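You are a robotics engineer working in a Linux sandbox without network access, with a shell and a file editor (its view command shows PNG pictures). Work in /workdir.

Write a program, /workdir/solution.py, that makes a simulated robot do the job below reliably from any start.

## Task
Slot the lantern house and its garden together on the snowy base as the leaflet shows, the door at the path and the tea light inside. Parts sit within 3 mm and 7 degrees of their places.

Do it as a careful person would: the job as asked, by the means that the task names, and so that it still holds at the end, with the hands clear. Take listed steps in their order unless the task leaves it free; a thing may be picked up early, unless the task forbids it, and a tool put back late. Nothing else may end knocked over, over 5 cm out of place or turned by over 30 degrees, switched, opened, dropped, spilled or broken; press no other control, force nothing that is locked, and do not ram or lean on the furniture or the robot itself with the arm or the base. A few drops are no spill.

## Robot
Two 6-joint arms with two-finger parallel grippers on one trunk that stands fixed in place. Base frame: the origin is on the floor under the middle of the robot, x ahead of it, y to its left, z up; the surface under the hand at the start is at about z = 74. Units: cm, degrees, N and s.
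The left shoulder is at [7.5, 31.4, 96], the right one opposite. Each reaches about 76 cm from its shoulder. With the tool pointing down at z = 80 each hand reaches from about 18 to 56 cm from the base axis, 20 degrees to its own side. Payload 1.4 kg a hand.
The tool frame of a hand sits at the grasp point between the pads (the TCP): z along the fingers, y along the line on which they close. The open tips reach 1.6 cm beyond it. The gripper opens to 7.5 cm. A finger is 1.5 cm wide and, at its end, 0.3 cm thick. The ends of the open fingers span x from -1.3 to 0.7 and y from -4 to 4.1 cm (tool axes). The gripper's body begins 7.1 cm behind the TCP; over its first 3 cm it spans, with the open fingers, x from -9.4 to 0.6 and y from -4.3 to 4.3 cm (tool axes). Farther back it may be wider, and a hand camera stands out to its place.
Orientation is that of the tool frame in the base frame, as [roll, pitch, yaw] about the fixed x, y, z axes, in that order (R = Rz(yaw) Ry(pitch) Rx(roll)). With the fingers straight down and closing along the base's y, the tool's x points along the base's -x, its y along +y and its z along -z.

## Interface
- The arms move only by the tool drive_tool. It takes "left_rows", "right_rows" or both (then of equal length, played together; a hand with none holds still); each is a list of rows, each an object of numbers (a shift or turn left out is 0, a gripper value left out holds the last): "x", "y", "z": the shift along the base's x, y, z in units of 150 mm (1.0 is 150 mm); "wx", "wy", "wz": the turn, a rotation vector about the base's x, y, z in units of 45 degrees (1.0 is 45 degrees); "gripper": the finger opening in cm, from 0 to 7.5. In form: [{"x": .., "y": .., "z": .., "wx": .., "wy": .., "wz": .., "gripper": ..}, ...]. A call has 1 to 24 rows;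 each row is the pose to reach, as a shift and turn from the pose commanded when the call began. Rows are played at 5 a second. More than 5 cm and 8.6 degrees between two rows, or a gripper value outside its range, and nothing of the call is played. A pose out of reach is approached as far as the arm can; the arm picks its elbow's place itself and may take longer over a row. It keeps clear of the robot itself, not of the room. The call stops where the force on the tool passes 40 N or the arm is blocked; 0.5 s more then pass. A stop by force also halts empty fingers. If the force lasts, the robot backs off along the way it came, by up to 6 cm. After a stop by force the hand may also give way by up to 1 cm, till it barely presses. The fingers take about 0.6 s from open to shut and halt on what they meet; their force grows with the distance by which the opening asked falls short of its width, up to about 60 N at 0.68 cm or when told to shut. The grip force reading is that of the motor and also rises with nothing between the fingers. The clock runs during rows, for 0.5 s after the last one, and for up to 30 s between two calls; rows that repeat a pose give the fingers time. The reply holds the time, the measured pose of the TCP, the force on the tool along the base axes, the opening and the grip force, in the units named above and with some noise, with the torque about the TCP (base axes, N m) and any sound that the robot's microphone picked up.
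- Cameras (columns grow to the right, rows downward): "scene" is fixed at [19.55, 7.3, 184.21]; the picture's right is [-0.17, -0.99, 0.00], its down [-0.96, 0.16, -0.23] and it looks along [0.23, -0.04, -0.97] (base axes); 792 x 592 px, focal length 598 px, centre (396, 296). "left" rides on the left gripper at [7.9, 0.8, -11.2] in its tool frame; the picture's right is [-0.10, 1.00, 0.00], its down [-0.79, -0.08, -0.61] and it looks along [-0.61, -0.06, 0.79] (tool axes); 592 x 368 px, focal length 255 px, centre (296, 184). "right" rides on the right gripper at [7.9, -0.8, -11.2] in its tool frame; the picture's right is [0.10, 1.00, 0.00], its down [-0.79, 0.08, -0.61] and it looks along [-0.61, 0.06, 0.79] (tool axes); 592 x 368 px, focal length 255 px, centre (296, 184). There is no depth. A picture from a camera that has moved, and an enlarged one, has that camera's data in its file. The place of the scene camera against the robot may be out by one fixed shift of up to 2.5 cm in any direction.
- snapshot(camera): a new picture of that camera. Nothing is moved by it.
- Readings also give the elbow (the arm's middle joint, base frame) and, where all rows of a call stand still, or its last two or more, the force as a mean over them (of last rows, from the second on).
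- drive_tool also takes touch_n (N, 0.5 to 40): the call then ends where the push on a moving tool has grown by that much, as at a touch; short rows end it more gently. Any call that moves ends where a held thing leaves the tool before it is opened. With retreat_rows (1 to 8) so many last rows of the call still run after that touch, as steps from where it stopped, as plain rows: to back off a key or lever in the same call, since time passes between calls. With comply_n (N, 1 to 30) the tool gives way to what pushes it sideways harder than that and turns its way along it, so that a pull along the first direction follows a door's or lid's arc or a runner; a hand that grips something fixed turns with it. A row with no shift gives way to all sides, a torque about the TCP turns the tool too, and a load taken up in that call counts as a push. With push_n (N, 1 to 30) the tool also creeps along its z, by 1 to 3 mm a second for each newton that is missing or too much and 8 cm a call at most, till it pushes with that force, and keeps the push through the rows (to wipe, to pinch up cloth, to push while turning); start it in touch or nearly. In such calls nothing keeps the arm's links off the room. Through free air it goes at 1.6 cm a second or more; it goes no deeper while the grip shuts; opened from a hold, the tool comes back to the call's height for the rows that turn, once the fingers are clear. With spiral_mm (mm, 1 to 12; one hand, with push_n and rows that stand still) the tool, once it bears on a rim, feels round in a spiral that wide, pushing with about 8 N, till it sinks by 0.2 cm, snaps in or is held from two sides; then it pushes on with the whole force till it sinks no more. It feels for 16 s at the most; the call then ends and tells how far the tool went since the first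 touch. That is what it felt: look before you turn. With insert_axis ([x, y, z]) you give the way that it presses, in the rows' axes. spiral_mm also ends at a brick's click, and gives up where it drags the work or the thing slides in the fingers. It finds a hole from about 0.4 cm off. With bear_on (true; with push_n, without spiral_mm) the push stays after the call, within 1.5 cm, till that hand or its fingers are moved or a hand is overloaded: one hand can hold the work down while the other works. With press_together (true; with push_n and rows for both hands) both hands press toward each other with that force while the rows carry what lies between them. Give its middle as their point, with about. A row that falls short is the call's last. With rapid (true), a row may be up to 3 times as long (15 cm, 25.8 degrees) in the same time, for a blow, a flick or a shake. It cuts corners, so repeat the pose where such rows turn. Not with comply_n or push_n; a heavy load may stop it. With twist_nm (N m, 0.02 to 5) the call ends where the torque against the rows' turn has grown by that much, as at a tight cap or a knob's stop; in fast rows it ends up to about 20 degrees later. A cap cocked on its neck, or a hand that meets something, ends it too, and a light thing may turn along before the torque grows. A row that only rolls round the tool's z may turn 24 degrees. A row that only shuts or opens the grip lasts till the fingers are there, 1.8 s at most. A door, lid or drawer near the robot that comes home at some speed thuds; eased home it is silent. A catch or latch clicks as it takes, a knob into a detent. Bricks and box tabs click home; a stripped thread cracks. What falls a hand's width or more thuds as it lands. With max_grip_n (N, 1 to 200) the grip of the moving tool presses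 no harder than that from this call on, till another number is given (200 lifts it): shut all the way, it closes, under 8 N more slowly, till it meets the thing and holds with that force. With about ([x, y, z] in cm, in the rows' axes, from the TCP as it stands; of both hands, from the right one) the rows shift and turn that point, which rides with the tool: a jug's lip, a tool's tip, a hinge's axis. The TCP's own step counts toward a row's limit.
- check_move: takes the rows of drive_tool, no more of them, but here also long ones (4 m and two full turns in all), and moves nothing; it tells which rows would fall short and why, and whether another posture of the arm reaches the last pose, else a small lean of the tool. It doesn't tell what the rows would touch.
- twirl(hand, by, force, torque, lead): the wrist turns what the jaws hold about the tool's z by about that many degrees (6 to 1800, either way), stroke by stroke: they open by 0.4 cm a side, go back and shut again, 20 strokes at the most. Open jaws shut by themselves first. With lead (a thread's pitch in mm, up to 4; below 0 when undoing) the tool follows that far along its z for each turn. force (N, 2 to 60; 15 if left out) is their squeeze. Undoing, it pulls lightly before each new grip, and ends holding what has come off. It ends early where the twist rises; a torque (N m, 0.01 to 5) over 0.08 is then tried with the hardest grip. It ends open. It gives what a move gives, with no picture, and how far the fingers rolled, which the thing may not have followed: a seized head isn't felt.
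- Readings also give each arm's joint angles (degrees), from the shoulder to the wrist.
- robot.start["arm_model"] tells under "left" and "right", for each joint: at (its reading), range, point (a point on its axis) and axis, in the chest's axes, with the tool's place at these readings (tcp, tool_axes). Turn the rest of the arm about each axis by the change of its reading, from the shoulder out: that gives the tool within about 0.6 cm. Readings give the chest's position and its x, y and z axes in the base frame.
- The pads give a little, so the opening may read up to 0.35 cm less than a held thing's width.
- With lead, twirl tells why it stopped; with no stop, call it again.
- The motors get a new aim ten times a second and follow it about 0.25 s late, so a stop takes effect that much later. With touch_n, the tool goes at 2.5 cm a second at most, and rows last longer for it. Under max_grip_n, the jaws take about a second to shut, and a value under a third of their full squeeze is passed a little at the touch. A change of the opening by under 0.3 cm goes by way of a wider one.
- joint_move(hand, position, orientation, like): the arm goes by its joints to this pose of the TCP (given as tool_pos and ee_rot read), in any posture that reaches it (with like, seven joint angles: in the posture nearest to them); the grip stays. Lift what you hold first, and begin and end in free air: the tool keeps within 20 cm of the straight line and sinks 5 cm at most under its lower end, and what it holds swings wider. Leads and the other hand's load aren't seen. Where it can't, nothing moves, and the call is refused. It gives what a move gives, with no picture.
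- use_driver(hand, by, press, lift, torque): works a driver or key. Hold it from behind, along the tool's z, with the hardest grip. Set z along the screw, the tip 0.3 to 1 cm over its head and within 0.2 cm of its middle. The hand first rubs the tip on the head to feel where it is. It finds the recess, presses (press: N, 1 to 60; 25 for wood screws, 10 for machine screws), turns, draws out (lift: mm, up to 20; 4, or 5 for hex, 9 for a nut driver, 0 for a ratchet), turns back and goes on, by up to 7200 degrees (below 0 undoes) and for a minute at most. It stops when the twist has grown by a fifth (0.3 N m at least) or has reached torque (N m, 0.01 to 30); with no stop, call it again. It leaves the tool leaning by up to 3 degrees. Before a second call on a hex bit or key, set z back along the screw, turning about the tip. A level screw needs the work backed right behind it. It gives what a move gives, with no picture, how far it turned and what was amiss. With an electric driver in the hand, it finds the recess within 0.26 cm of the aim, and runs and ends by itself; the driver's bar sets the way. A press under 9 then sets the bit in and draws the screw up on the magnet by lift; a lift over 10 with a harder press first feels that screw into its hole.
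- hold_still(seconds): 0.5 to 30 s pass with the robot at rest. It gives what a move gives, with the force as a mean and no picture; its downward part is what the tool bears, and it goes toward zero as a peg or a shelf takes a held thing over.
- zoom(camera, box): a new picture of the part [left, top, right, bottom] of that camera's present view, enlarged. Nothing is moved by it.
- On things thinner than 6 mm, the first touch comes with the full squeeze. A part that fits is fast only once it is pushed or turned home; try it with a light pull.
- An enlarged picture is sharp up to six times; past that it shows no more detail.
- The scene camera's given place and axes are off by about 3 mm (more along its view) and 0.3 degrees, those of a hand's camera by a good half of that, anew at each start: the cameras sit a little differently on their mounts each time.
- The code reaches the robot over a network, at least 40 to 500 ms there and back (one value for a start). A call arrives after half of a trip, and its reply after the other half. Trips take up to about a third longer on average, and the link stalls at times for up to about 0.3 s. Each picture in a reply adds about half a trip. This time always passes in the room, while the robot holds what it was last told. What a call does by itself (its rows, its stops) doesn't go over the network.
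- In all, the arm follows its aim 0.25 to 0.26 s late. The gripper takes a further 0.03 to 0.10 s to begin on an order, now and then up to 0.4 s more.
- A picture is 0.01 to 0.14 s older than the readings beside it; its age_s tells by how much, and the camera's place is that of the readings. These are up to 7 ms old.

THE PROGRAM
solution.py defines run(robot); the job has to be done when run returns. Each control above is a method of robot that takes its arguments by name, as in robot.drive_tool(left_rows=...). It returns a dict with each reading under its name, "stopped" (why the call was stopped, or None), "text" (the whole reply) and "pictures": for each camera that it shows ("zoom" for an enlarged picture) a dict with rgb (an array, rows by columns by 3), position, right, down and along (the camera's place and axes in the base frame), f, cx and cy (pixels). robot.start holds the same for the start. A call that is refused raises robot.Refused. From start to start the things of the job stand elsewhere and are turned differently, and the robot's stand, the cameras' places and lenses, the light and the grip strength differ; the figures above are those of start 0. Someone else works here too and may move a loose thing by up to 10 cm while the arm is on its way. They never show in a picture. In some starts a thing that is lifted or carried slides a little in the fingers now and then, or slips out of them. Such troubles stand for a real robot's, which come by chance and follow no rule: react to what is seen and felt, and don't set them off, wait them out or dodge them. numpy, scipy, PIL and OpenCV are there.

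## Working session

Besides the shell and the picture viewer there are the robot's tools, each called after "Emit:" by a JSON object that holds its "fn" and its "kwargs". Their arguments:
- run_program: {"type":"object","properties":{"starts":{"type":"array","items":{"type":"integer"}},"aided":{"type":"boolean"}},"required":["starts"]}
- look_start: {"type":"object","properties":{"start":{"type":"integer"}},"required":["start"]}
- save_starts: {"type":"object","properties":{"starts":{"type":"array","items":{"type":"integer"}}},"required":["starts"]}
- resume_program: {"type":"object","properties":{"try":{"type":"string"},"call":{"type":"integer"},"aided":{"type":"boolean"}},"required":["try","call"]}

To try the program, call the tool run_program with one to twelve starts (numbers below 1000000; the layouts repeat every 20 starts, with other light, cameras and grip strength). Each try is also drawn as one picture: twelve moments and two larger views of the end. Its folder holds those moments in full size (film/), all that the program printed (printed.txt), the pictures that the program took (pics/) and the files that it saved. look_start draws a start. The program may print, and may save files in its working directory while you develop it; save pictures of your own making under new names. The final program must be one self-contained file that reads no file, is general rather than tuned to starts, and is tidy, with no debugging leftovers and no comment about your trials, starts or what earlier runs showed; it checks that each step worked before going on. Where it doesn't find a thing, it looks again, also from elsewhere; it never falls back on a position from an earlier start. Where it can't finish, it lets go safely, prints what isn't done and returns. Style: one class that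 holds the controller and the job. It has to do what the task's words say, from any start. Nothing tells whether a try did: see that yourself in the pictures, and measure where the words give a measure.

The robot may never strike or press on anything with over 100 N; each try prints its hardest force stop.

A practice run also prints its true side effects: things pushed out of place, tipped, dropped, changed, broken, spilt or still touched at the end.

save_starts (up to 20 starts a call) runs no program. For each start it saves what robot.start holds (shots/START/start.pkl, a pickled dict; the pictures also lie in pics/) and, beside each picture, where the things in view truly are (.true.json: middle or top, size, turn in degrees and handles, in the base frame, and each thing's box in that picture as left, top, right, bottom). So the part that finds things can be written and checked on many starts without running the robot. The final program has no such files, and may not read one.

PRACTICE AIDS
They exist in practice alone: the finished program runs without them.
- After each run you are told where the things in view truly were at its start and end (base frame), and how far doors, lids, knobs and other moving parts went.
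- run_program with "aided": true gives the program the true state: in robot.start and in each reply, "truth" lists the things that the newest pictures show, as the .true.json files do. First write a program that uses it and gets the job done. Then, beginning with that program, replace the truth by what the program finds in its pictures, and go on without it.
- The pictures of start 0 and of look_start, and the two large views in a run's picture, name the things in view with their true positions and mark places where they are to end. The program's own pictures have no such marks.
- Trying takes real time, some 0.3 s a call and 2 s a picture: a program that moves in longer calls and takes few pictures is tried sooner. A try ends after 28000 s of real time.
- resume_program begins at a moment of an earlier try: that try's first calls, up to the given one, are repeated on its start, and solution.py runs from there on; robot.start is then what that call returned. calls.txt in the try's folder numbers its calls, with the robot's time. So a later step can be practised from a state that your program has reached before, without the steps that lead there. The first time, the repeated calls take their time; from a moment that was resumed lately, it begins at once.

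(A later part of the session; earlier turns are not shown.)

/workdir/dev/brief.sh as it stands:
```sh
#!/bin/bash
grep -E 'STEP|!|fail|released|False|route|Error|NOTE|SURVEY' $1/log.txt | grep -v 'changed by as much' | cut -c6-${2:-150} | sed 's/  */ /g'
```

```bash
cd /workdir; ls runs/023_start60 | head -20; ls runs/023_start60/film; cat dev/v.py dev/raw.py dev/off.py
```

```text
calls.txt
film
film.png
l013.pk
l021.pk
l029.pk
l035.pk
l043.pk
l047.pk
l051.pk
l061.pk
l067.pk
l071.pk
l074.pk
l077.pk
l080.pk
l084.pk
l092.pk
l097.pk
l099.pk
00_0s.png
01_43s.png
02_70s.png
03_119s.png
04_194s.png
05_275s.png
06_343s.png
07_476s.png
08_657s.png
09_855s.png
10_950s.png
11_1117s.png
import sys; sys.path.insert(0,'/workdir')
from dev.off import *
ims=[]
for f in sys.argv[1:]:
    b,arm,loose,points,views=loadl(f)
    it=iter(views); b.picture=lambda a:next(it); b.close_up=lambda *a:next(it)
    import time; t=time.time()
    S._look(b,arm,loose,points); print(f,[(i.name,round(i.share,2),to_vector(i.pose)) for i in loose],time.time()-t)
    th=b.things(); want=[t for t in th if t is not b.trunk and 'hand' not in t.name]
    ims.append(np.hstack([overlay(views[0],th,want,1.3)[:478,:769],cv2.resize(overlay(views[-1],th,want,1.3),(769,478))]))
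cv2.imwrite('/tmp/m.png',np.vstack(ims)[...,::-1])
import sys; sys.path.insert(0,'/workdir')
from dev.off import *
ims=[]
for f in sys.argv[2:]:
    b,arm,loose,points,views=loadl(f); ims.append(cv2.resize(views[-1].rgb.astype(np.uint8),(740,460),interpolation=cv2.INTER_CUBIC))
c=int(sys.argv[1]); ims+=[ims[0]*0]*(-len(ims)%c)
cv2.imwrite('/tmp/m.png',np.vstack([np.hstack(ims[i:i+c]) for i in range(0,len(ims),c)])[...,::-1])
import sys,gzip,pickle,os; sys.path.insert(0,'/workdir'); os.chdir('/tmp')
import solution as S
from solution import *
class Fake: n=0
S.TAP=Fake(); S.SAVE=False; S.LOG=sys.stdout
def load(f):
    d,vs,tr=pickle.load(gzip.open('/workdir/'+f)); b=Builder.__new__(Builder); vars(b).update(d); S.B=b; S.TRUTH.clear(); S.TRUTH.update(tr)
    views=[make_view(dict(rgb=v.rgb,f=v.f,cx=v.centre[0],cy=v.centre[1]),v.camera) for v in vs]
    return b,views
def armof(b,views): return [a for a in b.arms if a.camera is views[0].camera][0]
def loadl(f):
    """state before a look, plus its views"""
    d,hand,loose,points,reply,read,vs,tr,board=read_look('/workdir/'+f)
    b=unpack(d,None,reply); S.B=b; S.TRUTH.clear(); S.TRUTH.update(tr); S.BOARD.update(board)
    arm=[a for a in b.arms if a.hand==hand][0]; arm.read=read; b.update_arms()
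    views=[make_view(dict(rgb=cv2.imdecode(v['rgb'],1),f=v['f'],cx=v['cx'],cy=v['cy']),arm.camera) for v in vs]
    return b,arm,[b.parts[n] for n in loose],points,views
def show(b,views,out,k=1.5,want=None):
    th=b.things(); want=want or [t for t in th if t is not b.trunk and 'hand' not in t.name]
    cv2.imwrite(out,np.hstack([overlay(v,th,want,k) for v in views])[...,::-1])
```

```bash
cd /workdir; export OMP_NUM_THREADS=1; cat src/c_vision.py
```

```text
# --------------------------------------------------------------------------------------- vision

OPPONENT = np.array([[0.2, 0.2, 0.2], [1, -1, 0], [-0.35, -0.35, 0.7]], np.float32).T
RANDOM = np.random.default_rng(0)


def thing(name, model=None, pose=None, parent=None):
    """A frame in the world, with or without a shape. Its pose counts from its parent."""
    pose = np.eye(4) if pose is None else pose
    return Record(name=name, shape=model, pose=pose, parent=parent, share=0.0, amount=0.0, flat=False, known=True)


def world(item):
    return item.pose if item.parent is None else world(item.parent) @ item.pose


def rides_on(item, carrier):
    return item is carrier or (item.parent is not None and rides_on(item.parent, carrier))


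def present(item):
    return item.known and (item.parent is None or present(item.parent))


def among(item, things):
    return any(item is other for other in things)


def camera_pose(picture):
    pose = shift(*picture['position'])
    axes = np.array([picture['right'], picture['down'], picture['along']], float).T
    pose[:3, :3] = Rotation.from_matrix(axes).as_matrix()
    return pose


def make_view(picture, camera):
    rgb = np.asarray(picture['rgb'], np.float32)
    return Record(camera=camera, f=picture['f'], centre=np.array([picture['cx'], picture['cy']], float), rgb=rgb,
                  size=np.array(rgb.shape[1::-1]), image=cv2.GaussianBlur(rgb @ OPPONENT, (0, 0), 0.7),
                  slopes={}, enlarged=None)


def to_pixels(view, points):
    """Points in the camera's axes as pixels."""
    return view.centre + view.f * points[..., :2] / np.maximum(points[..., 2:], 0.5)


def project(view, points):
    return to_pixels(view, apply(inv(world(view.camera)), points))


def rays(view, pixels):
    """Directions in the camera's axes, of depth 1."""
    return np.concatenate([(pixels - view.centre) / view.f, np.ones(pixels.shape[:-1] + (1,))], -1)


def on_level(view, pixels, z):
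    """Where the pixels' rays meet a horizontal plane."""
    pose = world(view.camera)
    directions = rays(view, np.asarray(pixels, float)) @ pose[:3, :3].T
    return pose[:3, 3] + directions * (z - pose[2, 3]) / np.minimum(directions[..., 2:], -1e-3)


def cast(view, things, pixels):
    """Depth, thing and shaded colour that the model shows at these pixels."""
    (x, y, _), camera = rays(view, pixels).T.astype(np.float32, order='C'), inv(world(view.camera))
    depth, owner = np.full(len(pixels), np.inf, np.float32), np.full(len(pixels), -1)
    colour = np.tile(np.array(OAK, float), (len(pixels), 1))

    def within(low, high, some):
        return (x[some] > low[0]) & (x[some] < high[0]) & (y[some] > low[1]) & (y[some] < high[1]) & (depth[some] > low[2])

    for index, item in enumerate(things):
        model, pose = item.shape, camera @ world(item)
        seen = apply(pose, model.points).T.astype(np.float32)
        seen[:2] /= np.maximum(seen[2], 0.1)
        low, high = seen.min(1), seen.max(1)
        low[:2, low[2] < 0.5], high[:2, low[2] < 0.5], low[2, high[2] < 0.5] = -np.inf, np.inf, np.inf
        near = np.flatnonzero(within(low.min(1), high.max(1), slice(None)))
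        if not len(near):
            continue
        piece, ray = np.nonzero(within(low[..., None], high[..., None], near))
        (a, b, c, d), ray = (model.planes @ inv(pose)).T.astype(np.float32).take(piece, 2), near[ray]
        slope = a * x[ray] + b * y[ray] + c
        reach = -d / np.where(slope == 0, 1e-9, slope)
        entry = np.where(slope < 0, reach, -np.inf)
        enter, leave = entry.max(0), np.where(slope < 0, np.inf, reach).min(0)
        hit = np.flatnonzero((enter > 0.5) & (enter < np.minimum(leave, depth[ray])))
        hit = hit[np.argsort(-enter[hit])]
        piece, face, ray = piece[hit], entry[:, hit].argmax(0), ray[hit]
        shade = 0.7 + 0.3 * model.planes[..., :3] @ world(item)[2, :3]
        depth[ray], owner[ray], colour[ray] = enter[hit], index, (model.colours * shade[..., None])[piece, face]
    return depth, owner, colour


def edge_on(view, item):
    way = (inv(world(item)) @ world(view.camera))[:3, 3] - item.shape.centre
    return item.flat and abs(way[1]) < 0.2 * norm(way)


def edge_samples(view, things, wanted, spacing=7.0):
    """Points on the wanted things' visible edges, with the change of colour to expect across them.
    Between faces of one colour the light decides which is the brighter, so the change may go either way."""
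    camera, found = inv(world(view.camera)), []
    for index, item in enumerate(things):
        if not among(item, wanted):
            continue
        pose = camera @ world(item)
        ends = item.shape.edges
        pieces = np.ceil(norm(ends[:, 1] - ends[:, 0], axis=1) / 3).astype(int)
        edge = np.repeat(np.arange(len(ends)), pieces)
        rank = np.arange(len(edge)) - np.repeat(np.cumsum(pieces) - pieces, pieces)
        span = (ends[edge, 1] - ends[edge, 0]) / pieces[edge, None]
        start = ends[edge, 0] + span * rank[:, None]
        a, b = apply(pose, start), apply(pose, start + span)
        line = to_pixels(view, b) - to_pixels(view, a)
        length = norm(line, axis=1)
        count = np.where((np.minimum(a[:, 2], b[:, 2]) > 3) & (length > 2.5), np.ceil(length / spacing), 0).astype(int)
        edge = np.repeat(np.arange(len(start)), count)
        along = (np.arange(len(edge)) - np.repeat(np.cumsum(count) - count, count) + 0.5) / count[edge]
        points = start[edge] + span[edge] * along[:, None]
        seen = apply(pose, points)
        pixels = to_pixels(view, seen)
        keep = ((pixels > 3) & (pixels < view.size - 3)).all(1)
        if view.enlarged is not None:
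            keep &= ((pixels < view.enlarged[:2]) | (pixels > view.enlarged[2:])).any(1)
        normal = line[edge, ::-1] * (1, -1) / length[edge, None]
        weight = np.minimum(length[edge] / count[edge] / spacing, 1)
        found.append(np.c_[np.full(len(edge), index), points, pixels, normal, seen[:, 2], weight][keep])
    rows = np.vstack(found) if found else np.zeros((0, 10))
    cell = np.c_[rows[:, 0], np.floor(rows[:, 4:6] / 1.5), np.round(abs(rows[:, 6]) * 4), np.floor(rows[:, 8] * 2)]
    rows = rows[np.unique(cell, axis=0, return_index=True)[1]]
    rows = rows[cast(view, things, rows[:, 4:6])[0] > rows[:, 8] - 0.06]
    beside = rows[:, 4:6] + np.array([-1.3, -0.4, 0.4, 1.3])[:, None, None] * rows[:, 6:8]
    depth, owner, colour = (a.reshape((4, len(rows)) + a.shape[1:]) for a in cast(view, things, beside.reshape(-1, 2)))
    contrast = (colour[2] + colour[3] - colour[0] - colour[1]) / 2 @ OPPONENT
    masked = ((owner != rows[:, 0]) & (depth < rows[:, 8] - 0.5)).any(0)
    either = (colour_angle(colour, colour[0]) < 0.01).all(0)
    outline = np.ptp(np.minimum(depth[1:3], 200), axis=0) > 0.4
    keep = ((norm(contrast, axis=1) > 9) | either & outline) & (owner == rows[:, 0]).any(0) & ~masked
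    contrast[either] = np.maximum(abs(contrast[either]), (25, 0, 0))
    rows = rows[keep]
    trusted = np.array([not edge_on(view, item) for item in things])[rows[:, 0].astype(int)]
    return Record(owner=rows[:, 0].astype(int), points=rows[:, 1:4], pixels=rows[:, 4:6], normal=rows[:, 6:8],
                  depth=rows[:, 8], weight=rows[:, 9], contrast=contrast[keep], either=either[keep], trusted=trusted)


def sample_image(image, pixels):
    flat = (pixels.reshape(-1, pixels.shape[-2], 2) - 0.5).astype(np.float32)
    values = cv2.remap(image, flat[..., 0], flat[..., 1], cv2.INTER_LINEAR, borderMode=cv2.BORDER_REPLICATE)
    return values.reshape(pixels.shape[:-1] + (-1,))


def likeness(change, contrast, either):
    """How strong a change of colour is in the expected way, and from 0 to 1 how well it agrees."""
    size = norm(contrast, axis=-1)
    along = (change * contrast).sum(-1) / size
    along = np.maximum(along, -along * either)
    return along, along / (along + 0.25 * size + 3) * (along / (norm(change, axis=-1) + 1e-3)) ** 2


def edge_peaks(view, samples, reach):
    """The likeliest edges across each sample: their offsets in pixels and their merits."""
    steps = np.arange(-reach - 2, reach + 3.0)
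    line = samples.pixels[:, None] + steps[:, None] * samples.normal[:, None]
    tangent = samples.normal[:, None, ::-1] * (1, -1)
    profile = sum(sample_image(view.image, line + k * tangent) for k in (-1.5, 0, 1.5)) / 3
    change = (profile[:, 2:] - profile[:, :-2]) * 1.5
    strength, merit = likeness(change, samples.contrast[:, None], samples.either[:, None])
    before, here, after = strength[:, :-2], strength[:, 1:-1], strength[:, 2:]
    merit = merit[:, 1:-1] * ((here >= before) & (here > after))
    offset = steps[2:-2] + np.clip(0.5 * (before - after) / np.minimum(before - 2 * here + after, -1e-6), -0.5, 0.5)
    best = np.argsort(-merit, axis=1)[:, :4]
    return np.take_along_axis(offset, best, 1), np.take_along_axis(merit, best, 1)


def placed(things, samples):
    poses = np.array([world(item) for item in things])[samples.owner]
    return np.einsum('nij,nj->ni', poses[:, :3, :3], samples.points) + poses[:, :3, 3]


def carried(view, things, samples, item):
    """For each sample: 1 if it moves with the frame, -1 if the camera does, 0 if both or neither."""
    riders = np.array([rides_on(other, item) for other in things], float)
    return riders[samples.owner] - rides_on(view.camera, item)


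def freedom(item, spread, pivot=None):
    """How far a frame may be off, in the pivot's axes: standard deviations of its shift and turn, or a covariance."""
    pivot = np.eye(4) if pivot is None else inv(world(item)) @ pivot
    root = np.linalg.cholesky(spread) if np.ndim(spread) == 2 else np.diag(np.maximum(spread, 1e-3))
    return Record(item=item, pivot=tidy(pivot), root=root, expected=item.pose @ pivot)


def nudge(free, step):
    free.item.pose = tidy(free.item.pose @ free.pivot @ from_vector(step) @ inv(free.pivot))


def linearised(view, things, samples, freedoms):
    """How far each sample has moved across its edge, and the derivative by the frames' poses."""
    points, camera = placed(things, samples), world(view.camera)
    seen = apply(inv(camera), points)
    moved = ((to_pixels(view, seen) - samples.pixels) * samples.normal).sum(1)
    pull = np.c_[samples.normal, -(samples.normal * seen[:, :2]).sum(1) / seen[:, 2]] * (view.f / seen[:, 2:])
    columns = []
    for free in freedoms:
        pose = world(free.item) @ free.pivot
        way = pull @ camera[:3, :3].T @ pose[:3, :3]
        lever = np.radians(np.cross(apply(inv(pose), points), way))
        columns.append(np.c_[way, lever] * carried(view, things, samples, free.item)[:, None])
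    return moved, np.hstack(columns)


def refine(views, things, wanted, freedoms, reaches=(10, 4)):
    """Fits the free frames to the edges. Notes on each wanted thing the amount of its edges in view and the
    share that agree. Returns the covariance of the frames."""
    root = block_diag(*[free.root for free in freedoms])
    stiffness = np.linalg.inv(root @ root.T)
    for reach in reaches:
        sets = [(view, edge_samples(view, things, wanted)) for view in views]
        sets = [(view, samples, *edge_peaks(view, samples, reach)) for view, samples in sets if len(samples.owner)]
        for width in np.r_[np.geomspace(reach * 0.6, 1.0, 7), 1.0]:
            normal = stiffness
            gradient = -stiffness @ np.concatenate([to_vector(inv(free.expected) @ free.item.pose @ free.pivot)
                                                    for free in freedoms])
            agree, total = np.zeros(len(things)), np.zeros(len(things))
            for view, samples, offsets, merits in sets:
                moved, jacobian = linearised(view, things, samples, freedoms)
                noise = np.hypot(0.7, 0.012 * view.f / samples.depth)
                loose = norm(jacobian @ root, axis=1)
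                scale = np.hypot(noise, np.minimum(width, 2 * loose))[:, None]
                miss = offsets - moved[:, None]
                votes = merits ** 2 / (1 + (miss / scale) ** 2 / 2) ** 2
                best = votes.argmax(1)[:, None]
                miss, vote, merit = (np.take_along_axis(a, best, 1)[:, 0] for a in (miss, votes, merits))
                weight = vote * samples.weight * samples.trusted / noise ** 2
                normal = normal + jacobian.T @ (jacobian * weight[:, None])
                gradient += jacobian.T @ (weight * miss)
                good = (merit > 0.25) & (abs(miss) < 1 + noise)
                agree += np.bincount(samples.owner, samples.weight * good, len(things))
                total += np.bincount(samples.owner, samples.weight, len(things))
            for free, change in zip(freedoms, np.linalg.solve(normal, gradient).reshape(-1, 6)):
                nudge(free, change)
    for item, good, amount in zip(things, agree, total):
        if among(item, wanted):
            item.share, item.amount = good / max(amount, 1e-6), amount
    return np.linalg.inv(normal)


def slopes(view, blur):
    if blur not in view.slopes:
        smooth = cv2.GaussianBlur(view.image, (0, 0), blur)
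        view.slopes[blur] = [np.ascontiguousarray(g * 2.5 * blur, np.float32) for g in np.gradient(smooth, axis=(1, 0))]
    return view.slopes[blur]


def search(view, things, wanted, free, count=500):
    """Moves one frame, within its freedom, to where the edges agree best. Returns their mean likeness."""
    samples = edge_samples(view, things, wanted)
    sign = carried(view, things, samples, free.item)
    chosen = RANDOM.permutation(np.flatnonzero(sign * samples.trusted))
    chosen = chosen[np.argsort(-samples.weight[chosen] * RANDOM.uniform(0.2, 1, len(chosen)))[:240]]
    if len(chosen) < 6:
        return 0.0
    pose = world(free.item) @ free.pivot
    points, to_camera = apply(inv(pose), placed(things, samples)[chosen]), inv(world(view.camera)) @ pose
    normal, contrast = samples.normal[chosen].astype(np.float32), samples.contrast[chosen].astype(np.float32)
    jacobian = linearised(view, things, samples, [free])[1][chosen] @ free.root
    stretch, axes = np.linalg.eigh(jacobian.T @ jacobian / len(chosen))
    stretch = np.sqrt(np.maximum(stretch, 1e-9))
    width, best = stretch.max(), np.zeros((1, 6))
    while True:
        steps = RANDOM.normal(size=(count, 6)) * np.minimum(1, width / stretch) @ axes.T
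        steps[:len(best)] = 0
        tries = best[np.arange(count) % len(best)] + steps
        moves = from_vector(tries @ free.root.T)
        pixels = to_pixels(view, apply(to_camera @ (moves if sign[chosen[0]] > 0 else inv(moves)), points))
        across, down = slopes(view, 2.0 ** int(np.clip(np.log2(width / 2), 0, 3)))
        change = sample_image(across, pixels) * normal[:, :1] + sample_image(down, pixels) * normal[:, 1:]
        inside = ((pixels > 0) & (pixels < view.size)).all(-1)
        merit = np.where(inside, likeness(change, contrast, samples.either[chosen])[1], 0.12).mean(1)
        merit -= 0.002 * (tries ** 2).sum(1)
        best = tries[np.argsort(-merit)[:12]]
        if width < 2.5:
            nudge(free, free.root @ best[0])
            return merit.max()
        width /= 1.8


def colour_angle(a, b):
    cos = (a * np.asarray(b, float)).sum(-1) / (norm(a, axis=-1) * norm(b, axis=-1) + 1e-6)
    return np.arccos(np.clip(cos, -1, 1))


def balanced_colours(view):
    """Every other pixel with its colour, balanced so that the board has its usual one."""
    rgb = cv2.resize(view.rgb, None, fx=0.5, fy=0.5, interpolation=cv2.INTER_AREA)
    pixels = np.indices(rgb.shape[:2])[::-1].reshape(2, -1).T * 2 + 1.0
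    rgb = rgb.reshape(-1, 3)
    board = colour_angle(rgb, TEAL) < 0.12
    return pixels, rgb * (TEAL / np.median(rgb[board], 0) if board.sum() > 200 else 1)


def spot_map(points, weights, cell=0.5, half=110):
    """Sums the weights on a level grid; returns it with the coordinate of each row and column."""
    edges = np.arange(-half, half + cell, cell)
    grid = np.histogram2d(points[:, 0], points[:, 1], (edges, edges), weights=weights)[0]
    return grid.astype(np.float32), edges[:-1] + cell / 2


def fit_board(view, free):
    """Moves the frame that carries the camera till the board's colour lies on the board and the table's beside it."""
    pixels, rgb = balanced_colours(view)
    size = view.size[::-1] // 2
    teal, oak = (ndimage.binary_opening(((colour_angle(rgb, colour) < limit) & (rgb.sum(1) > 120)).reshape(size),
                                        iterations=2) for colour, limit in ((TEAL, 0.12), (OAK, 0.07)))
    if teal.sum() < 1500:
        return
    hull = cv2.convexHull(np.argwhere(teal)[:, ::-1].astype(np.int32))
    inside = cv2.fillConvexPoly(np.zeros(size, np.uint8), hull, 1) > 0
    outline = inside & ~ndimage.binary_erosion(inside)
    on_edge = ndimage.binary_dilation(teal) & ndimage.binary_dilation(oak & ~inside, iterations=4)
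    pixels, on_edge, start = pixels[outline.ravel()], on_edge[outline], free.item.pose

    def misses(step):
        free.item.pose = start
        nudge(free, free.root @ step)
        outside = (abs(on_level(view, pixels, 0)[:, :2]) - BOARD_HALF).max(1)
        return np.r_[np.where(on_edge, outside, np.maximum(outside, 0)), 0.3 * step]

    rough = least_squares(misses, np.zeros(6), loss='soft_l1').x
    misses(least_squares(misses, rough, loss='cauchy', f_scale=0.4).x)


def colour_gap(a, b):
    """How unlike two colours are; shade counts for little."""
    return np.hypot(colour_angle(a, b), 0.1 * np.log((norm(a, axis=-1) + 1) / norm(b, axis=-1)))


def sightings(view, things, item, blind):
    """Patches of the item's colours that the known things don't account for: their middles and their areas."""
    pixels, rgb = balanced_colours(view)
    own = np.min([colour_gap(rgb, colour) for colour in item.colours], 0)
    pixels, rgb, own = pixels[own < 0.12], rgb[own < 0.12], own[own < 0.12]
    _, owner, expected = cast(view, things, pixels)
    hidden = np.isin(owner, [i for i, other in enumerate(things) if among(other, blind)])
    level, width = min(item.shape.size) / 2, max(item.shape.size) / 1.5
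    points = on_level(view, pixels, level)[(own + 0.02 < colour_gap(rgb, expected)) & ~hidden]
    grid, axis = spot_map(points, (2 * norm(points - world(view.camera)[:3, 3], axis=1) / view.f) ** 2)
    patch = (cv2.GaussianBlur(grid, (0, 0), width) - cv2.GaussianBlur(grid, (0, 0), 2 * width)) * 2 * np.pi * width ** 2
    peaks = np.argwhere((patch == ndimage.maximum_filter(patch, 7)) & (patch > 0.03 * width ** 2))
    return np.c_[axis[peaks], np.full(len(peaks), level)], patch[tuple(peaks.T)]


def middle(item):
    return apply(world(item), [item.shape.centre])[0]


def corners_of(item):
    return apply(world(item), item.shape.corners)


def resting(model, pose):
    """The shape turned as in the pose, with its middle over the origin and its lowest point on it."""
    return shift(*-apply(pose, [model.centre])[0, :2], -apply(pose, model.corners)[:, 2].min()) @ pose


def lying(item, spot, yaw, rest):
    """The item's pose when it rests on the ground with its middle over the spot."""
    return planar(*spot[:2], ground(np.asarray(spot)), yaw) @ resting(item.shape, rest)


def settled(item):
    """The pose into which the item falls when it is let go on level ground."""
    turned = min((world(item) @ inv(rest) for rest in item.rests), key=tilt_of)
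    return lying(item, middle(item), yaw_of(turned), inv(turned) @ world(item))


def upright_freedom(item, slide, rise, rock, spin):
    return freedom(item, [slide, slide, rise, rock, rock, spin], shift(*middle(item)))


def evidence(item):
    return item.amount * (2 * item.share - 1)


def recognise(views, things, item, poses, rise, rock):
    """Tries the item near each of the poses, and leaves it in the one that fits best."""
    slide, trials, fits = 0.25 + 0.1 * max(item.shape.size), [], []
    for item.pose in poses:
        trials.append((search(views[-1], things, [item], upright_freedom(item, slide, rise, rock, 10), 200), item.pose))
    for _, item.pose in sorted(trials, key=lambda trial: -trial[0])[:5]:
        search(views[-1], things, [item], upright_freedom(item, slide / 3, rise, rock, 4), 300)
        refine(views, things, [item], [upright_freedom(item, 0.5, rise, rock, 5)], (6, 4))
        fits.append((evidence(item), item.pose, item.share, item.amount))
    _, item.pose, item.share, item.amount = max(fits, key=lambda fit: fit[0])


def compare_twin(view, things, item):
    """Weighs the item's pose against the turned one that looks nearly the same, and keeps the likelier."""
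    fits, start = [], item.pose
    for yaw in (0, item.twin):
        item.pose = start @ turn('z', yaw)
        search(view, things, [item], upright_freedom(item, 0.3, 0.15, 2, 3), 300)
        refine([view], things, [item], [upright_freedom(item, 0.4, 0.2, 2, 3)], (6, 4))
        fits.append((evidence(item), item.pose, item.share, item.amount))
    lead = item.lead + fits[0][0] - fits[1][0]
    item.lead, (_, item.pose, item.share, item.amount) = abs(lead), fits[int(lead < 0)]


def zoom_box(view, points):
    """The part of the picture, in its own proportions, that holds the points."""
    pixels = project(view, points).clip(0, view.size)
    size = view.size * np.clip(((pixels.max(0) - pixels.min(0) + 16) / view.size).max(), 1 / 5.5, 0.6)
    corner = np.clip((pixels.max(0) + pixels.min(0) - size) / 2, 0, view.size - size)
    return [int(value) for value in (*corner, *(corner + size))]
```

```bash
cd /workdir; export OMP_NUM_THREADS=1; python dev/v.py runs/023_start60/l102.pk runs/023_start60/l099.pk 2>&1 | tail -3; grep -n "def light_shape" -A14 src/b_models.py
```

```text
runs/023_start60/l102.pk [('base', np.float64(0.81), array([ -8.75,  -1.34,   2.2 ,  -0.  ,  -0.  , 136.12])), ('tea light', np.float64(0.45), array([   1.25,    0.02,    0.97,  -15.26, -119.88,   10.24]))] 1.561906099319458
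runs/023_start60/l099.pk [('tea light', np.float64(0.81), array([   0.97,    0.03,    1.32,  -14.85, -119.64,   10.78]))] 1.0034358501434326
134:def light_shape():
135-    flame = [(x, y, z) for x, y in ellipse(0, 0, 0.36, 0.36, 8) for z in (2.3, 2.65)] + [(0, 0, 3.45), (0, 0, 1.6)]
136-    return shape([prism(ellipse(0, 0, 1.8, 1.8, 24), 2, 0, 1.6, WHITE), solid(flame, FLAME)])
137-
138-
139-ROOF_INSIDE, ROOF_RIDGE, CHIMNEY_X = 4.59, 5.01, 2.0
140-
141-
142-def roof_shape():
143-    """Its origin lies on the table when it stands on its eaves; x runs along the ridge."""
144-    solids = []
145-    for s in (1, -1):
146-        def snow(corners, s=s):
147-            points = [(np.clip(x, -4.7, 4.7), s * y, ROOF_RIDGE - y + rise) for x, y in corners for rise in (-0.01, 0.005)]
148-            return solid(points, WHITE, decal=True)
```

View /tmp/m.png

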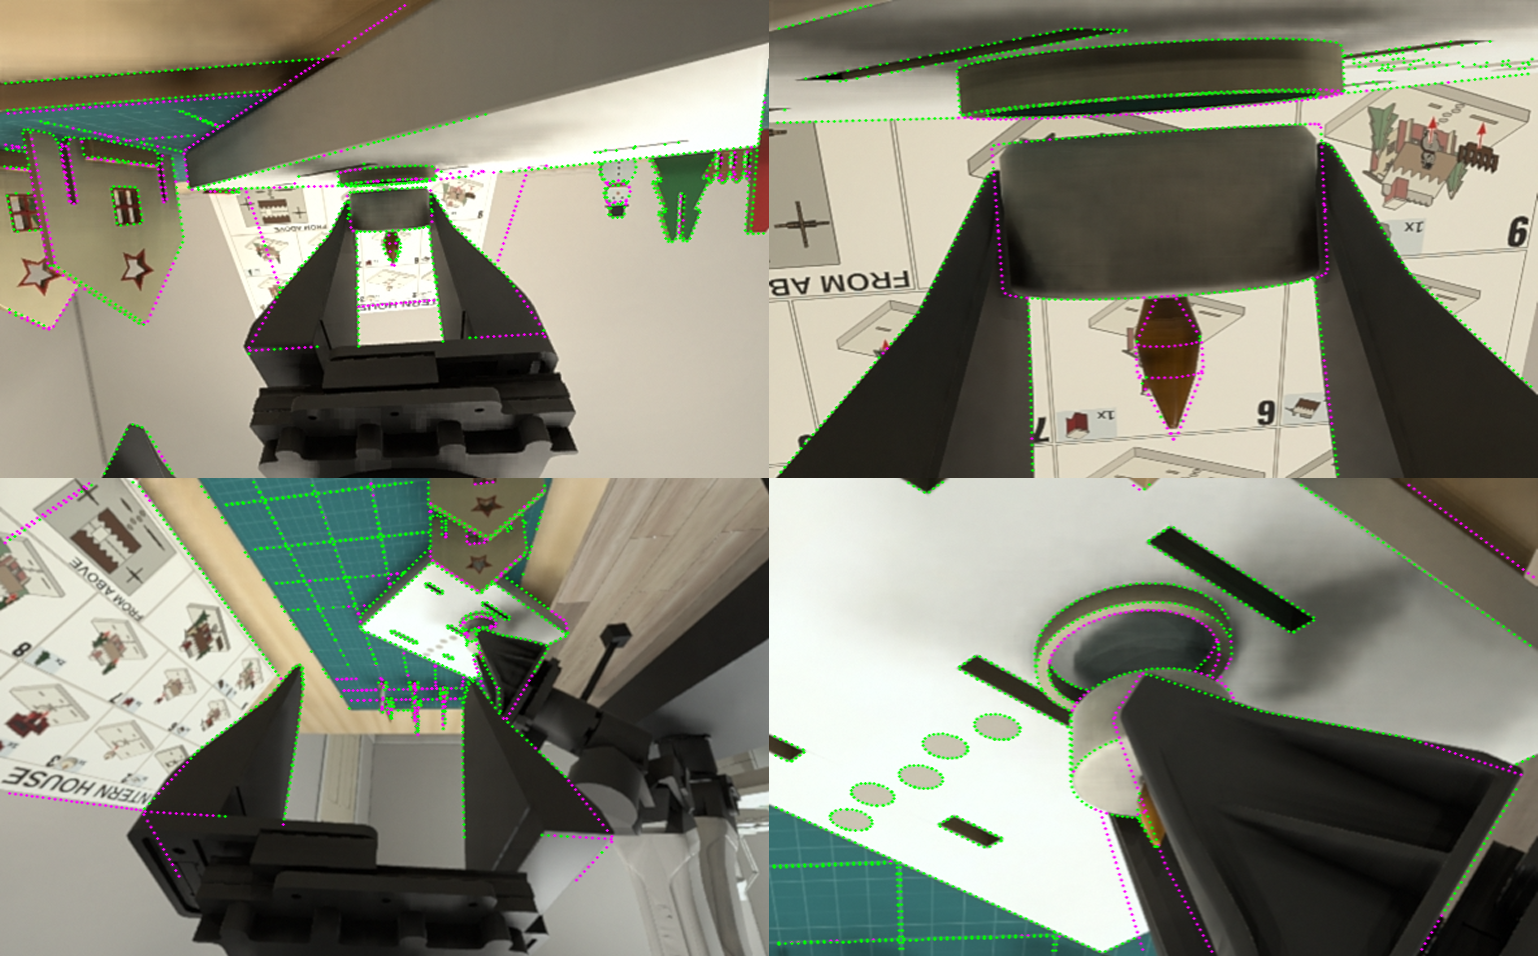

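```bash
cd /workdir; bash dev/brief.sh runs/023_start61 170 | head -70
```

```text
c10 SURVEY 4
c16 released chimney [-8.86 -9.23 -3.73 0.04 -0.26 31.54] 0.97/105 not seated
c24 released roof [ -5.4 22.22 -6.84 1.09 -2.49 -84.14] 0.92/134 not seated
c38 released tea light [11.78 32.45 -2.28 -0.15 25.25 1.29] 0.67/116 not seated
c38 STEP base right [ 2.47 -2.93 2.2 -0. 0. 178. ] [ -8. -2. 2.2 0. -0. 135. ]
c63 STEP tea light base left 4.1 [ 0.28 0.08 1.03 6.15 -46.73 14.15] w 3.6
c71 NOTE the tea light is not where it was; looking round
c71 SURVEY 2
c77 released tea light [25.66 30.75 -2.37 0.26 24.75 -0.43] 0.69/126 not seated
c79 STEP tea light base left 4.3 [ 0.29 0. 1.03 0. -47. 0. ] w 3.6
c133 released tea light [ 0.01 -0.03 0. -1. -0.04 -6.82] 0.68/83 SITS
c133 STEP door wall base left 0.7 [ 0. 0. 4.6 0. -10. 0. ] w 0.3
c176 released door wall [ 0.04 0. 0. -0.03 -0.08 -0.13] 0.82/318 SITS
c176 STEP window wall base left 0.7 [ 0. 0. 4.6 0. -10. 0. ] w 0.3
c219 released window wall [ 0.07 0. 0.04 0.1 -0.09 -0.33] 0.87/363 SITS
c219 STEP first gable base right 0.8 [ 0. 0. 7. 0. -10. 0.] w 0.3
c267 released first gable [ 0.06 -0. 0.08 -0.31 -0.05 0.17] 0.67/202 SITS
c267 STEP second gable base right 0.8 [ 0. 0. 7. 0. -10. 0.] w 0.3
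c388 NOTE the second gable did not go in; looking round
c388 SURVEY 2
c396 STEP second gable base right 0.5 [-0.03 -0. 6.95 -0.01 -9.05 0. ] w 0.3
c495 NOTE the second gable did not go in; looking round
c495 SURVEY 2
c503 STEP second gable base right 0.5 [-0.11 -0. 7.14 -0.05 -8.84 0.04] w 0.3
c621 NOTE the second gable did not go in; looking round
c621 SURVEY 2
c629 STEP second gable base right 0.6 [-0.05 -0. 7.18 -0.04 -8.01 -0.02] w 0.3
c731 NOTE the second gable did not go in; looking round
c731 SURVEY 2
c739 STEP second gable base right 0.8 [-0.02 0. 7.16 -0.03 -4.5 0.07] w 0.3
c837 NOTE the second gable did not go in; looking round
c837 SURVEY 2
c845 STEP second gable base right 2.0 [-0.05 -0. 7.15 -0.07 0.17 0.25] w 0.3
c959 NOTE the second gable did not go in; looking round
c959 SURVEY 2
c967 STEP second gable HANDOVER right 14.3 [-0.05 -0. 7.15 -0.03 3.25 0.24] w 0.3 [-12.95 7.26 18.41 35.39 -29.76 85.1 ] [ 2.2 0. 4.6 0. 90. 0. ]
c989 STEP second gable HANDOVER left 11.8 [ 2.23 0. 4.5 0. 90.21 0. ] w 0.3 [-12.8 1.35 17.74 -0.41 -67.86 59.33] [ 0. 0. 7. 0. -0. 0.]
c1011 STEP second gable base right 1.8 [-0.07 0. 6.93 0. 0.12 0. ] w 0.3
c1122 NOTE the second gable did not go in; looking round
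c1122 SURVEY 2
c1130 STEP second gable HANDOVER right 12.2 [-0.12 0. 6.81 0.09 4.46 -0.13] w 0.3 [ -8.09 7.86 15.68 15.07 -50.31 80.6 ] [ 2.2 0. 4.6 0. 90. 0. ]
c1152 STEP second gable HANDOVER left 10.7 [ 2.27 0. 4.46 0. 90.01 0. ] w 0.3 [ -8.09 7.03 13.88 19.37 -58.44 65.53] [ 0. 0. 7. 0. -0. 0.]
c1174 NOTE Stopping: there was no headway
c1183 NOTE Not in place: second gable, roof, chimney, first tabbed half, second tabbed half, first pointed half, second pointed half, snowman, fence
```

```bash
cd /workdir; grep -n "c267 STEP" runs/023_start61/log.txt | cut -c1-20; awk '/c267 STEP/,/c345/' runs/023_start61/log.txt | cut -c6-170 | sed 's/  */ /g' | grep -v 'changed by as much' | grep -v " base 0" | head -70
```

```text
230:1120 c267 STEP s
c267 STEP second gable base right 0.8 [ 0. 0. 7. 0. -10. 0.] w 0.3
c272 look right True [ 0.05 0.12 -0.09 -0.17 -0.07 -0.22] board 0.94/1306
c272 second gable 0.76/205 [0. 0. 0. 0. 0. 0.] err [-0.08 -0.02 0. ] yaw 0.0/-0.2 tilt 0.0/0
c276 look right True [-0.02 0.02 -0.04 -0.1 -0.09 0.06] board 0.93/1319
c276 second gable 0.76/209 [0. 0. 0. 0. 0. 0.] err [-0.08 -0.02 0. ] yaw 0.0/-0.2 tilt 0.0/0
c276 hover [ 0.37 -0.35 -0.08 0.38 0.49 -0.29]
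c279 look right True [ 0.01 -0.1 0.03 0.09 -0.02 0.2 ] board 0.94/1293
c279 second gable 0.78/206 [0. 0. 0. 0. 0. 0.] err [-0.08 -0.02 0. ] yaw 0.0/-0.2 tilt 0.0/0
c280 feel left 0.10 F [-0.7, -0.9, 0.0]
c282 look right True [-0.03 0.03 -0.05 -0.1 -0.09 0. ] board 0.93/1231
c282 second gable 0.81/210 [0. 0. 0. 0. 0. 0.] err [-0.08 -0.02 0. ] yaw 0.0/-0.2 tilt 0.0/0
c283 closed gap 0.23
c284 feel left 0.12 F [0.0, 0.0, -1.2]
c288 look right True [-0.02 0.09 0.05 0.25 0.11 0.15] board 0.96/898
c288 door wall 0.88/107 [-0.01 -0.01 -0.01 -0.06 -0.13 -0. ] err [ 0.01 -0.04 0.01] yaw -44.7/-44.2 tilt 0.3/0
c288 window wall 0.85/148 [-0.02 -0.01 -0. -0.1 -0.04 0. ] err [0.02 0.02 0.03] yaw -44.5/-44.2 tilt 0.2/0
c288 second gable 0.61/173 [ 0.01 0.05 -0.04 -0.22 0.11 -0.19] err [-0.05 0.04 0.86] yaw 45.3/45.8 tilt 1.3/1
c293 look right True [ 0.01 0.1 0.03 0.06 0.06 -0.11] board 0.96/765
c293 door wall 0.88/136 [-0.01 0. 0.01 0.09 0.03 -0.08] err [-0. -0.04 0.02] yaw -44.8/-44.2 tilt 0.2/0
c293 window wall 0.88/176 [-0.01 0.01 0. 0. -0.09 -0.07] err [0.01 0.03 0.03] yaw -44.5/-44.2 tilt 0.2/0
c293 second gable 0.63/190 [-0.01 0.08 -0.03 -0.08 0.06 0.09] err [-0.05 0.03 0.87] yaw 45.5/45.8 tilt 1.0/0
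c295 look left True [ 0.06 -0.02 -0.02 -0.38 0.33 0.09] board 0.87/445
c295 second gable 0.21/158 [-0.03 -0.01 -0.02 0.05 0.5 -0.01] err [-0.03 0.03 0.86] yaw 45.4/45.8 tilt 1.3/0
c295 hover [ 0.28 0.02 -0.47 0.77 1.09 -0.12]
c298 look right True [-0.01 0.08 -0.01 0.02 -0.01 -0.06] board 0.97/758
c298 door wall 0.86/141 [-0.01 -0. 0. -0. 0.08 0.07] err [-0.01 -0.04 0.02] yaw -44.7/-44.2 tilt 0.2/0
c298 window wall 0.87/184 [-0.01 -0. -0. -0.03 0.04 0.02] err [0. 0.03 0.03] yaw -44.5/-44.2 tilt 0.2/0
c298 second gable 0.62/186 [ 0.01 0.08 0.01 -0.03 -0.01 0.06] err [-0.04 -0.02 0.92] yaw 45.8/45.8 tilt 0.3/1
c298 hover [ 0.04 0.08 0.02 0.1 0.21 -0.39]
c301 look right True [ 0.01 0.05 0.02 0.12 0.05 -0.05] board 0.97/756
c301 door wall 0.86/136 [ 0. 0. 0. 0.01 -0.04 -0.02] err [-0.01 -0.03 0.03] yaw -44.7/-44.2 tilt 0.2/0
c301 window wall 0.87/180 [ 0. 0. -0. 0. -0.04 -0.01] err [0.01 0.04 0.03] yaw -44.5/-44.2 tilt 0.2/0
c301 second gable 0.61/181 [-0.01 0.03 -0.02 -0.12 0.05 0.03] err [-0.02 0.04 0.85] yaw 45.4/45.8 tilt 0.1/1
c303 feel left 0.52 F [0.5, 1.2, 2.1]
c307 look right True [ 0.03 -0.08 0.03 -0.13 0.04 0.16] board 0.97/740
c307 door wall 0.89/136 [-0.03 -0.01 -0.04 1.48 -0.12 0.28] err [ 0.01 0.02 -0.02] yaw -44.4/-44.2 tilt 1.4/2
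c307 window wall 0.88/182 [-0.02 -0.01 -0.01 1.69 -0. 0.34] err [ 0.02 -0.02 0.01] yaw -44.2/-44.2 tilt 1.5/2
c307 second gable 0.60/188 [-0.02 -0.06 -0.04 0.16 0.04 -0.13] err [ 0.02 -0.04 0.83] yaw 45.4/45.8 tilt 0.8/1
c309 look left True [-0.03 -0.02 0.02 -0.06 0.02 0.01] board 0.89/428
c309 second gable 0.25/161 [ 0.06 0. -0. -0.03 -0.51 0.03] err [ 0.03 -0.03 0.83] yaw 45.4/45.8 tilt 0.5/1
c309 hover [ 0.38 -0.1 -0.25 0.41 0.2 -0.04]
c312 look right True [ 0.01 -0. -0.03 0.06 -0.04 0.03] board 0.96/771
c312 door wall 0.89/138 [-0. 0. 0. -0.24 0.12 0.11] err [ 0.02 0.03 -0.01] yaw -44.3/-44.2 tilt 1.1/1
c312 window wall 0.88/179 [ 0. 0. -0. -0.22 0.05 0.06] err [ 0.04 -0.02 0.01] yaw -44.1/-44.2 tilt 1.3/1
c312 second gable 0.59/179 [-0.01 -0.01 0.03 -0.05 -0.04 -0.04] err [0.01 0. 0.9 ] yaw 45.5/45.8 tilt 0.4/1
c312 hover [ 0.03 0.01 -0.26 0.34 -0.04 -0.12]
c315 look right True [ 0. 0.08 -0.01 -0.06 0.02 -0.24] board 0.97/755
c315 door wall 0.88/144 [-0. -0. -0.02 -1.12 0.1 -0. ] err [ 0.07 -0.02 -0.03] yaw -44.3/-44.2 tilt 0.1/0
c315 window wall 0.88/183 [ 0.01 -0. -0.03 -1.4 0.03 -0.17] err [ 0.01 0.03 -0.02] yaw -44.3/-44.2 tilt 0.1/0
c315 second gable 0.64/182 [-0.01 0.08 0.01 0.02 0.02 0.25] err [-0.02 0. 0.9 ] yaw 45.6/45.8 tilt 0.2/1
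c315 hover [ 0.04 0.09 0.04 0.01 -0.21 -0.14]
c318 look right True [-0. 0.03 -0. 0.1 -0.07 -0.06] board 0.97/745
c318 door wall 0.88/143 [ 0. -0. -0. -0.01 0.04 0. ] err [ 0.07 -0.03 -0.03] yaw -44.3/-44.2 tilt 0.1/0
c318 window wall 0.86/184 [ 0.01 -0. -0.01 -0.03 -0.01 -0. ] err [ 0.01 0.02 -0.03] yaw -44.3/-44.2 tilt 0.1/0
c318 second gable 0.63/179 [ 0.01 0.01 0. -0.1 -0.07 0.05] err [0.02 0.01 0.92] yaw 45.5/45.8 tilt 0.1/1
c318 hover [-0.11 -0.01 -0.05 -0.06 0.13 -0.05]
c321 look right True [ 0.01 -0.01 0.02 -0.06 0.03 -0.04] board 0.97/735
c321 door wall 0.88/141 [-0. 0. 0. 0. -0.04 -0.02] err [ 0.07 -0.02 -0.03] yaw -44.3/-44.2 tilt 0.1/0
c321 window wall 0.88/182 [-0. 0. -0. 0. -0.05 -0.03] err [ 0.01 0.03 -0.03] yaw -44.3/-44.2 tilt 0.1/0
c321 second gable 0.62/176 [-0.01 -0. -0.02 0.05 0.03 0.05] err [ 0.02 -0.01 0.84] yaw 45.5/45.8 tilt 0.3/1
c321 hover [ 0.07 -0.02 0.1 -0.03 0.27 -0.05]
c324 feel left 0.54 F [1.0, 1.0, 0.8]
c328 look right True [-0.01 -0.11 -0.01 -0.1 0.04 0.19] board 0.97/733
c328 door wall 0.87/140 [-0.03 0.01 0.03 -0.13 0.15 -0.58] err [ 0.06 0. -0. ] yaw -44.9/-45.2 tilt 0.2/0
c328 window wall 0.88/178 [-0.03 0.01 0.06 -0.03 0.1 -0.3 ] err [-0. -0.05 0.03] yaw -44.6/-44.2 tilt 0.2/0
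c328 second gable 0.62/187 [-0. -0.09 0.01 0.14 0.04 -0.17] err [ 0. -0.07 0.88] yaw 45.6/45.8 tilt 0.9/1
c330 look left True [-0.03 0. 0.02 -0.02 0.02 0. ] board 0.86/446
c330 second gable 0.24/158 [ 0.04 0.01 0.01 -0.03 -0.11 -0.03] err [ 0.02 -0.04 0.89] yaw 45.6/45.8 tilt 0.8/1
c330 hover [ 0.35 -0.21 -0.41 0.47 0.65 -0.25]
c333 look right True [-0.02 0.04 -0.05 0.01 0.07 -0.14] board 0.96/761
```

```bash
cd /workdir; export OMP_NUM_THREADS=1; python dev/v.py runs/023_start61/l293.pk runs/023_start61/l295.pk 2>&1 | tail -3
```

```text
runs/023_start61/l293.pk [('base', np.float64(0.99), array([ -8.32,  -2.31,   2.2 ,  -0.  ,  -0.  , 135.47])), ('door wall', np.float64(0.88), array([ -0.03,  -0.3 ,  -0.97,   0.3 ,  -0.25, 179.77])), ('window wall', np.float64(0.88), array([ -0.02,   5.3 ,  -0.97,   0.14,  -0.24, 179.99])), ('second gable', np.float64(0.63), array([   1.24,    0.  ,    8.43,   -0.  , -169.99,    0.  ]))] 0.8921830654144287
runs/023_start61/l295.pk [('second gable', np.float64(0.21), array([   1.27,    0.  ,    8.45,    0.02, -169.48,    0.02]))] 1.4145994186401367
```

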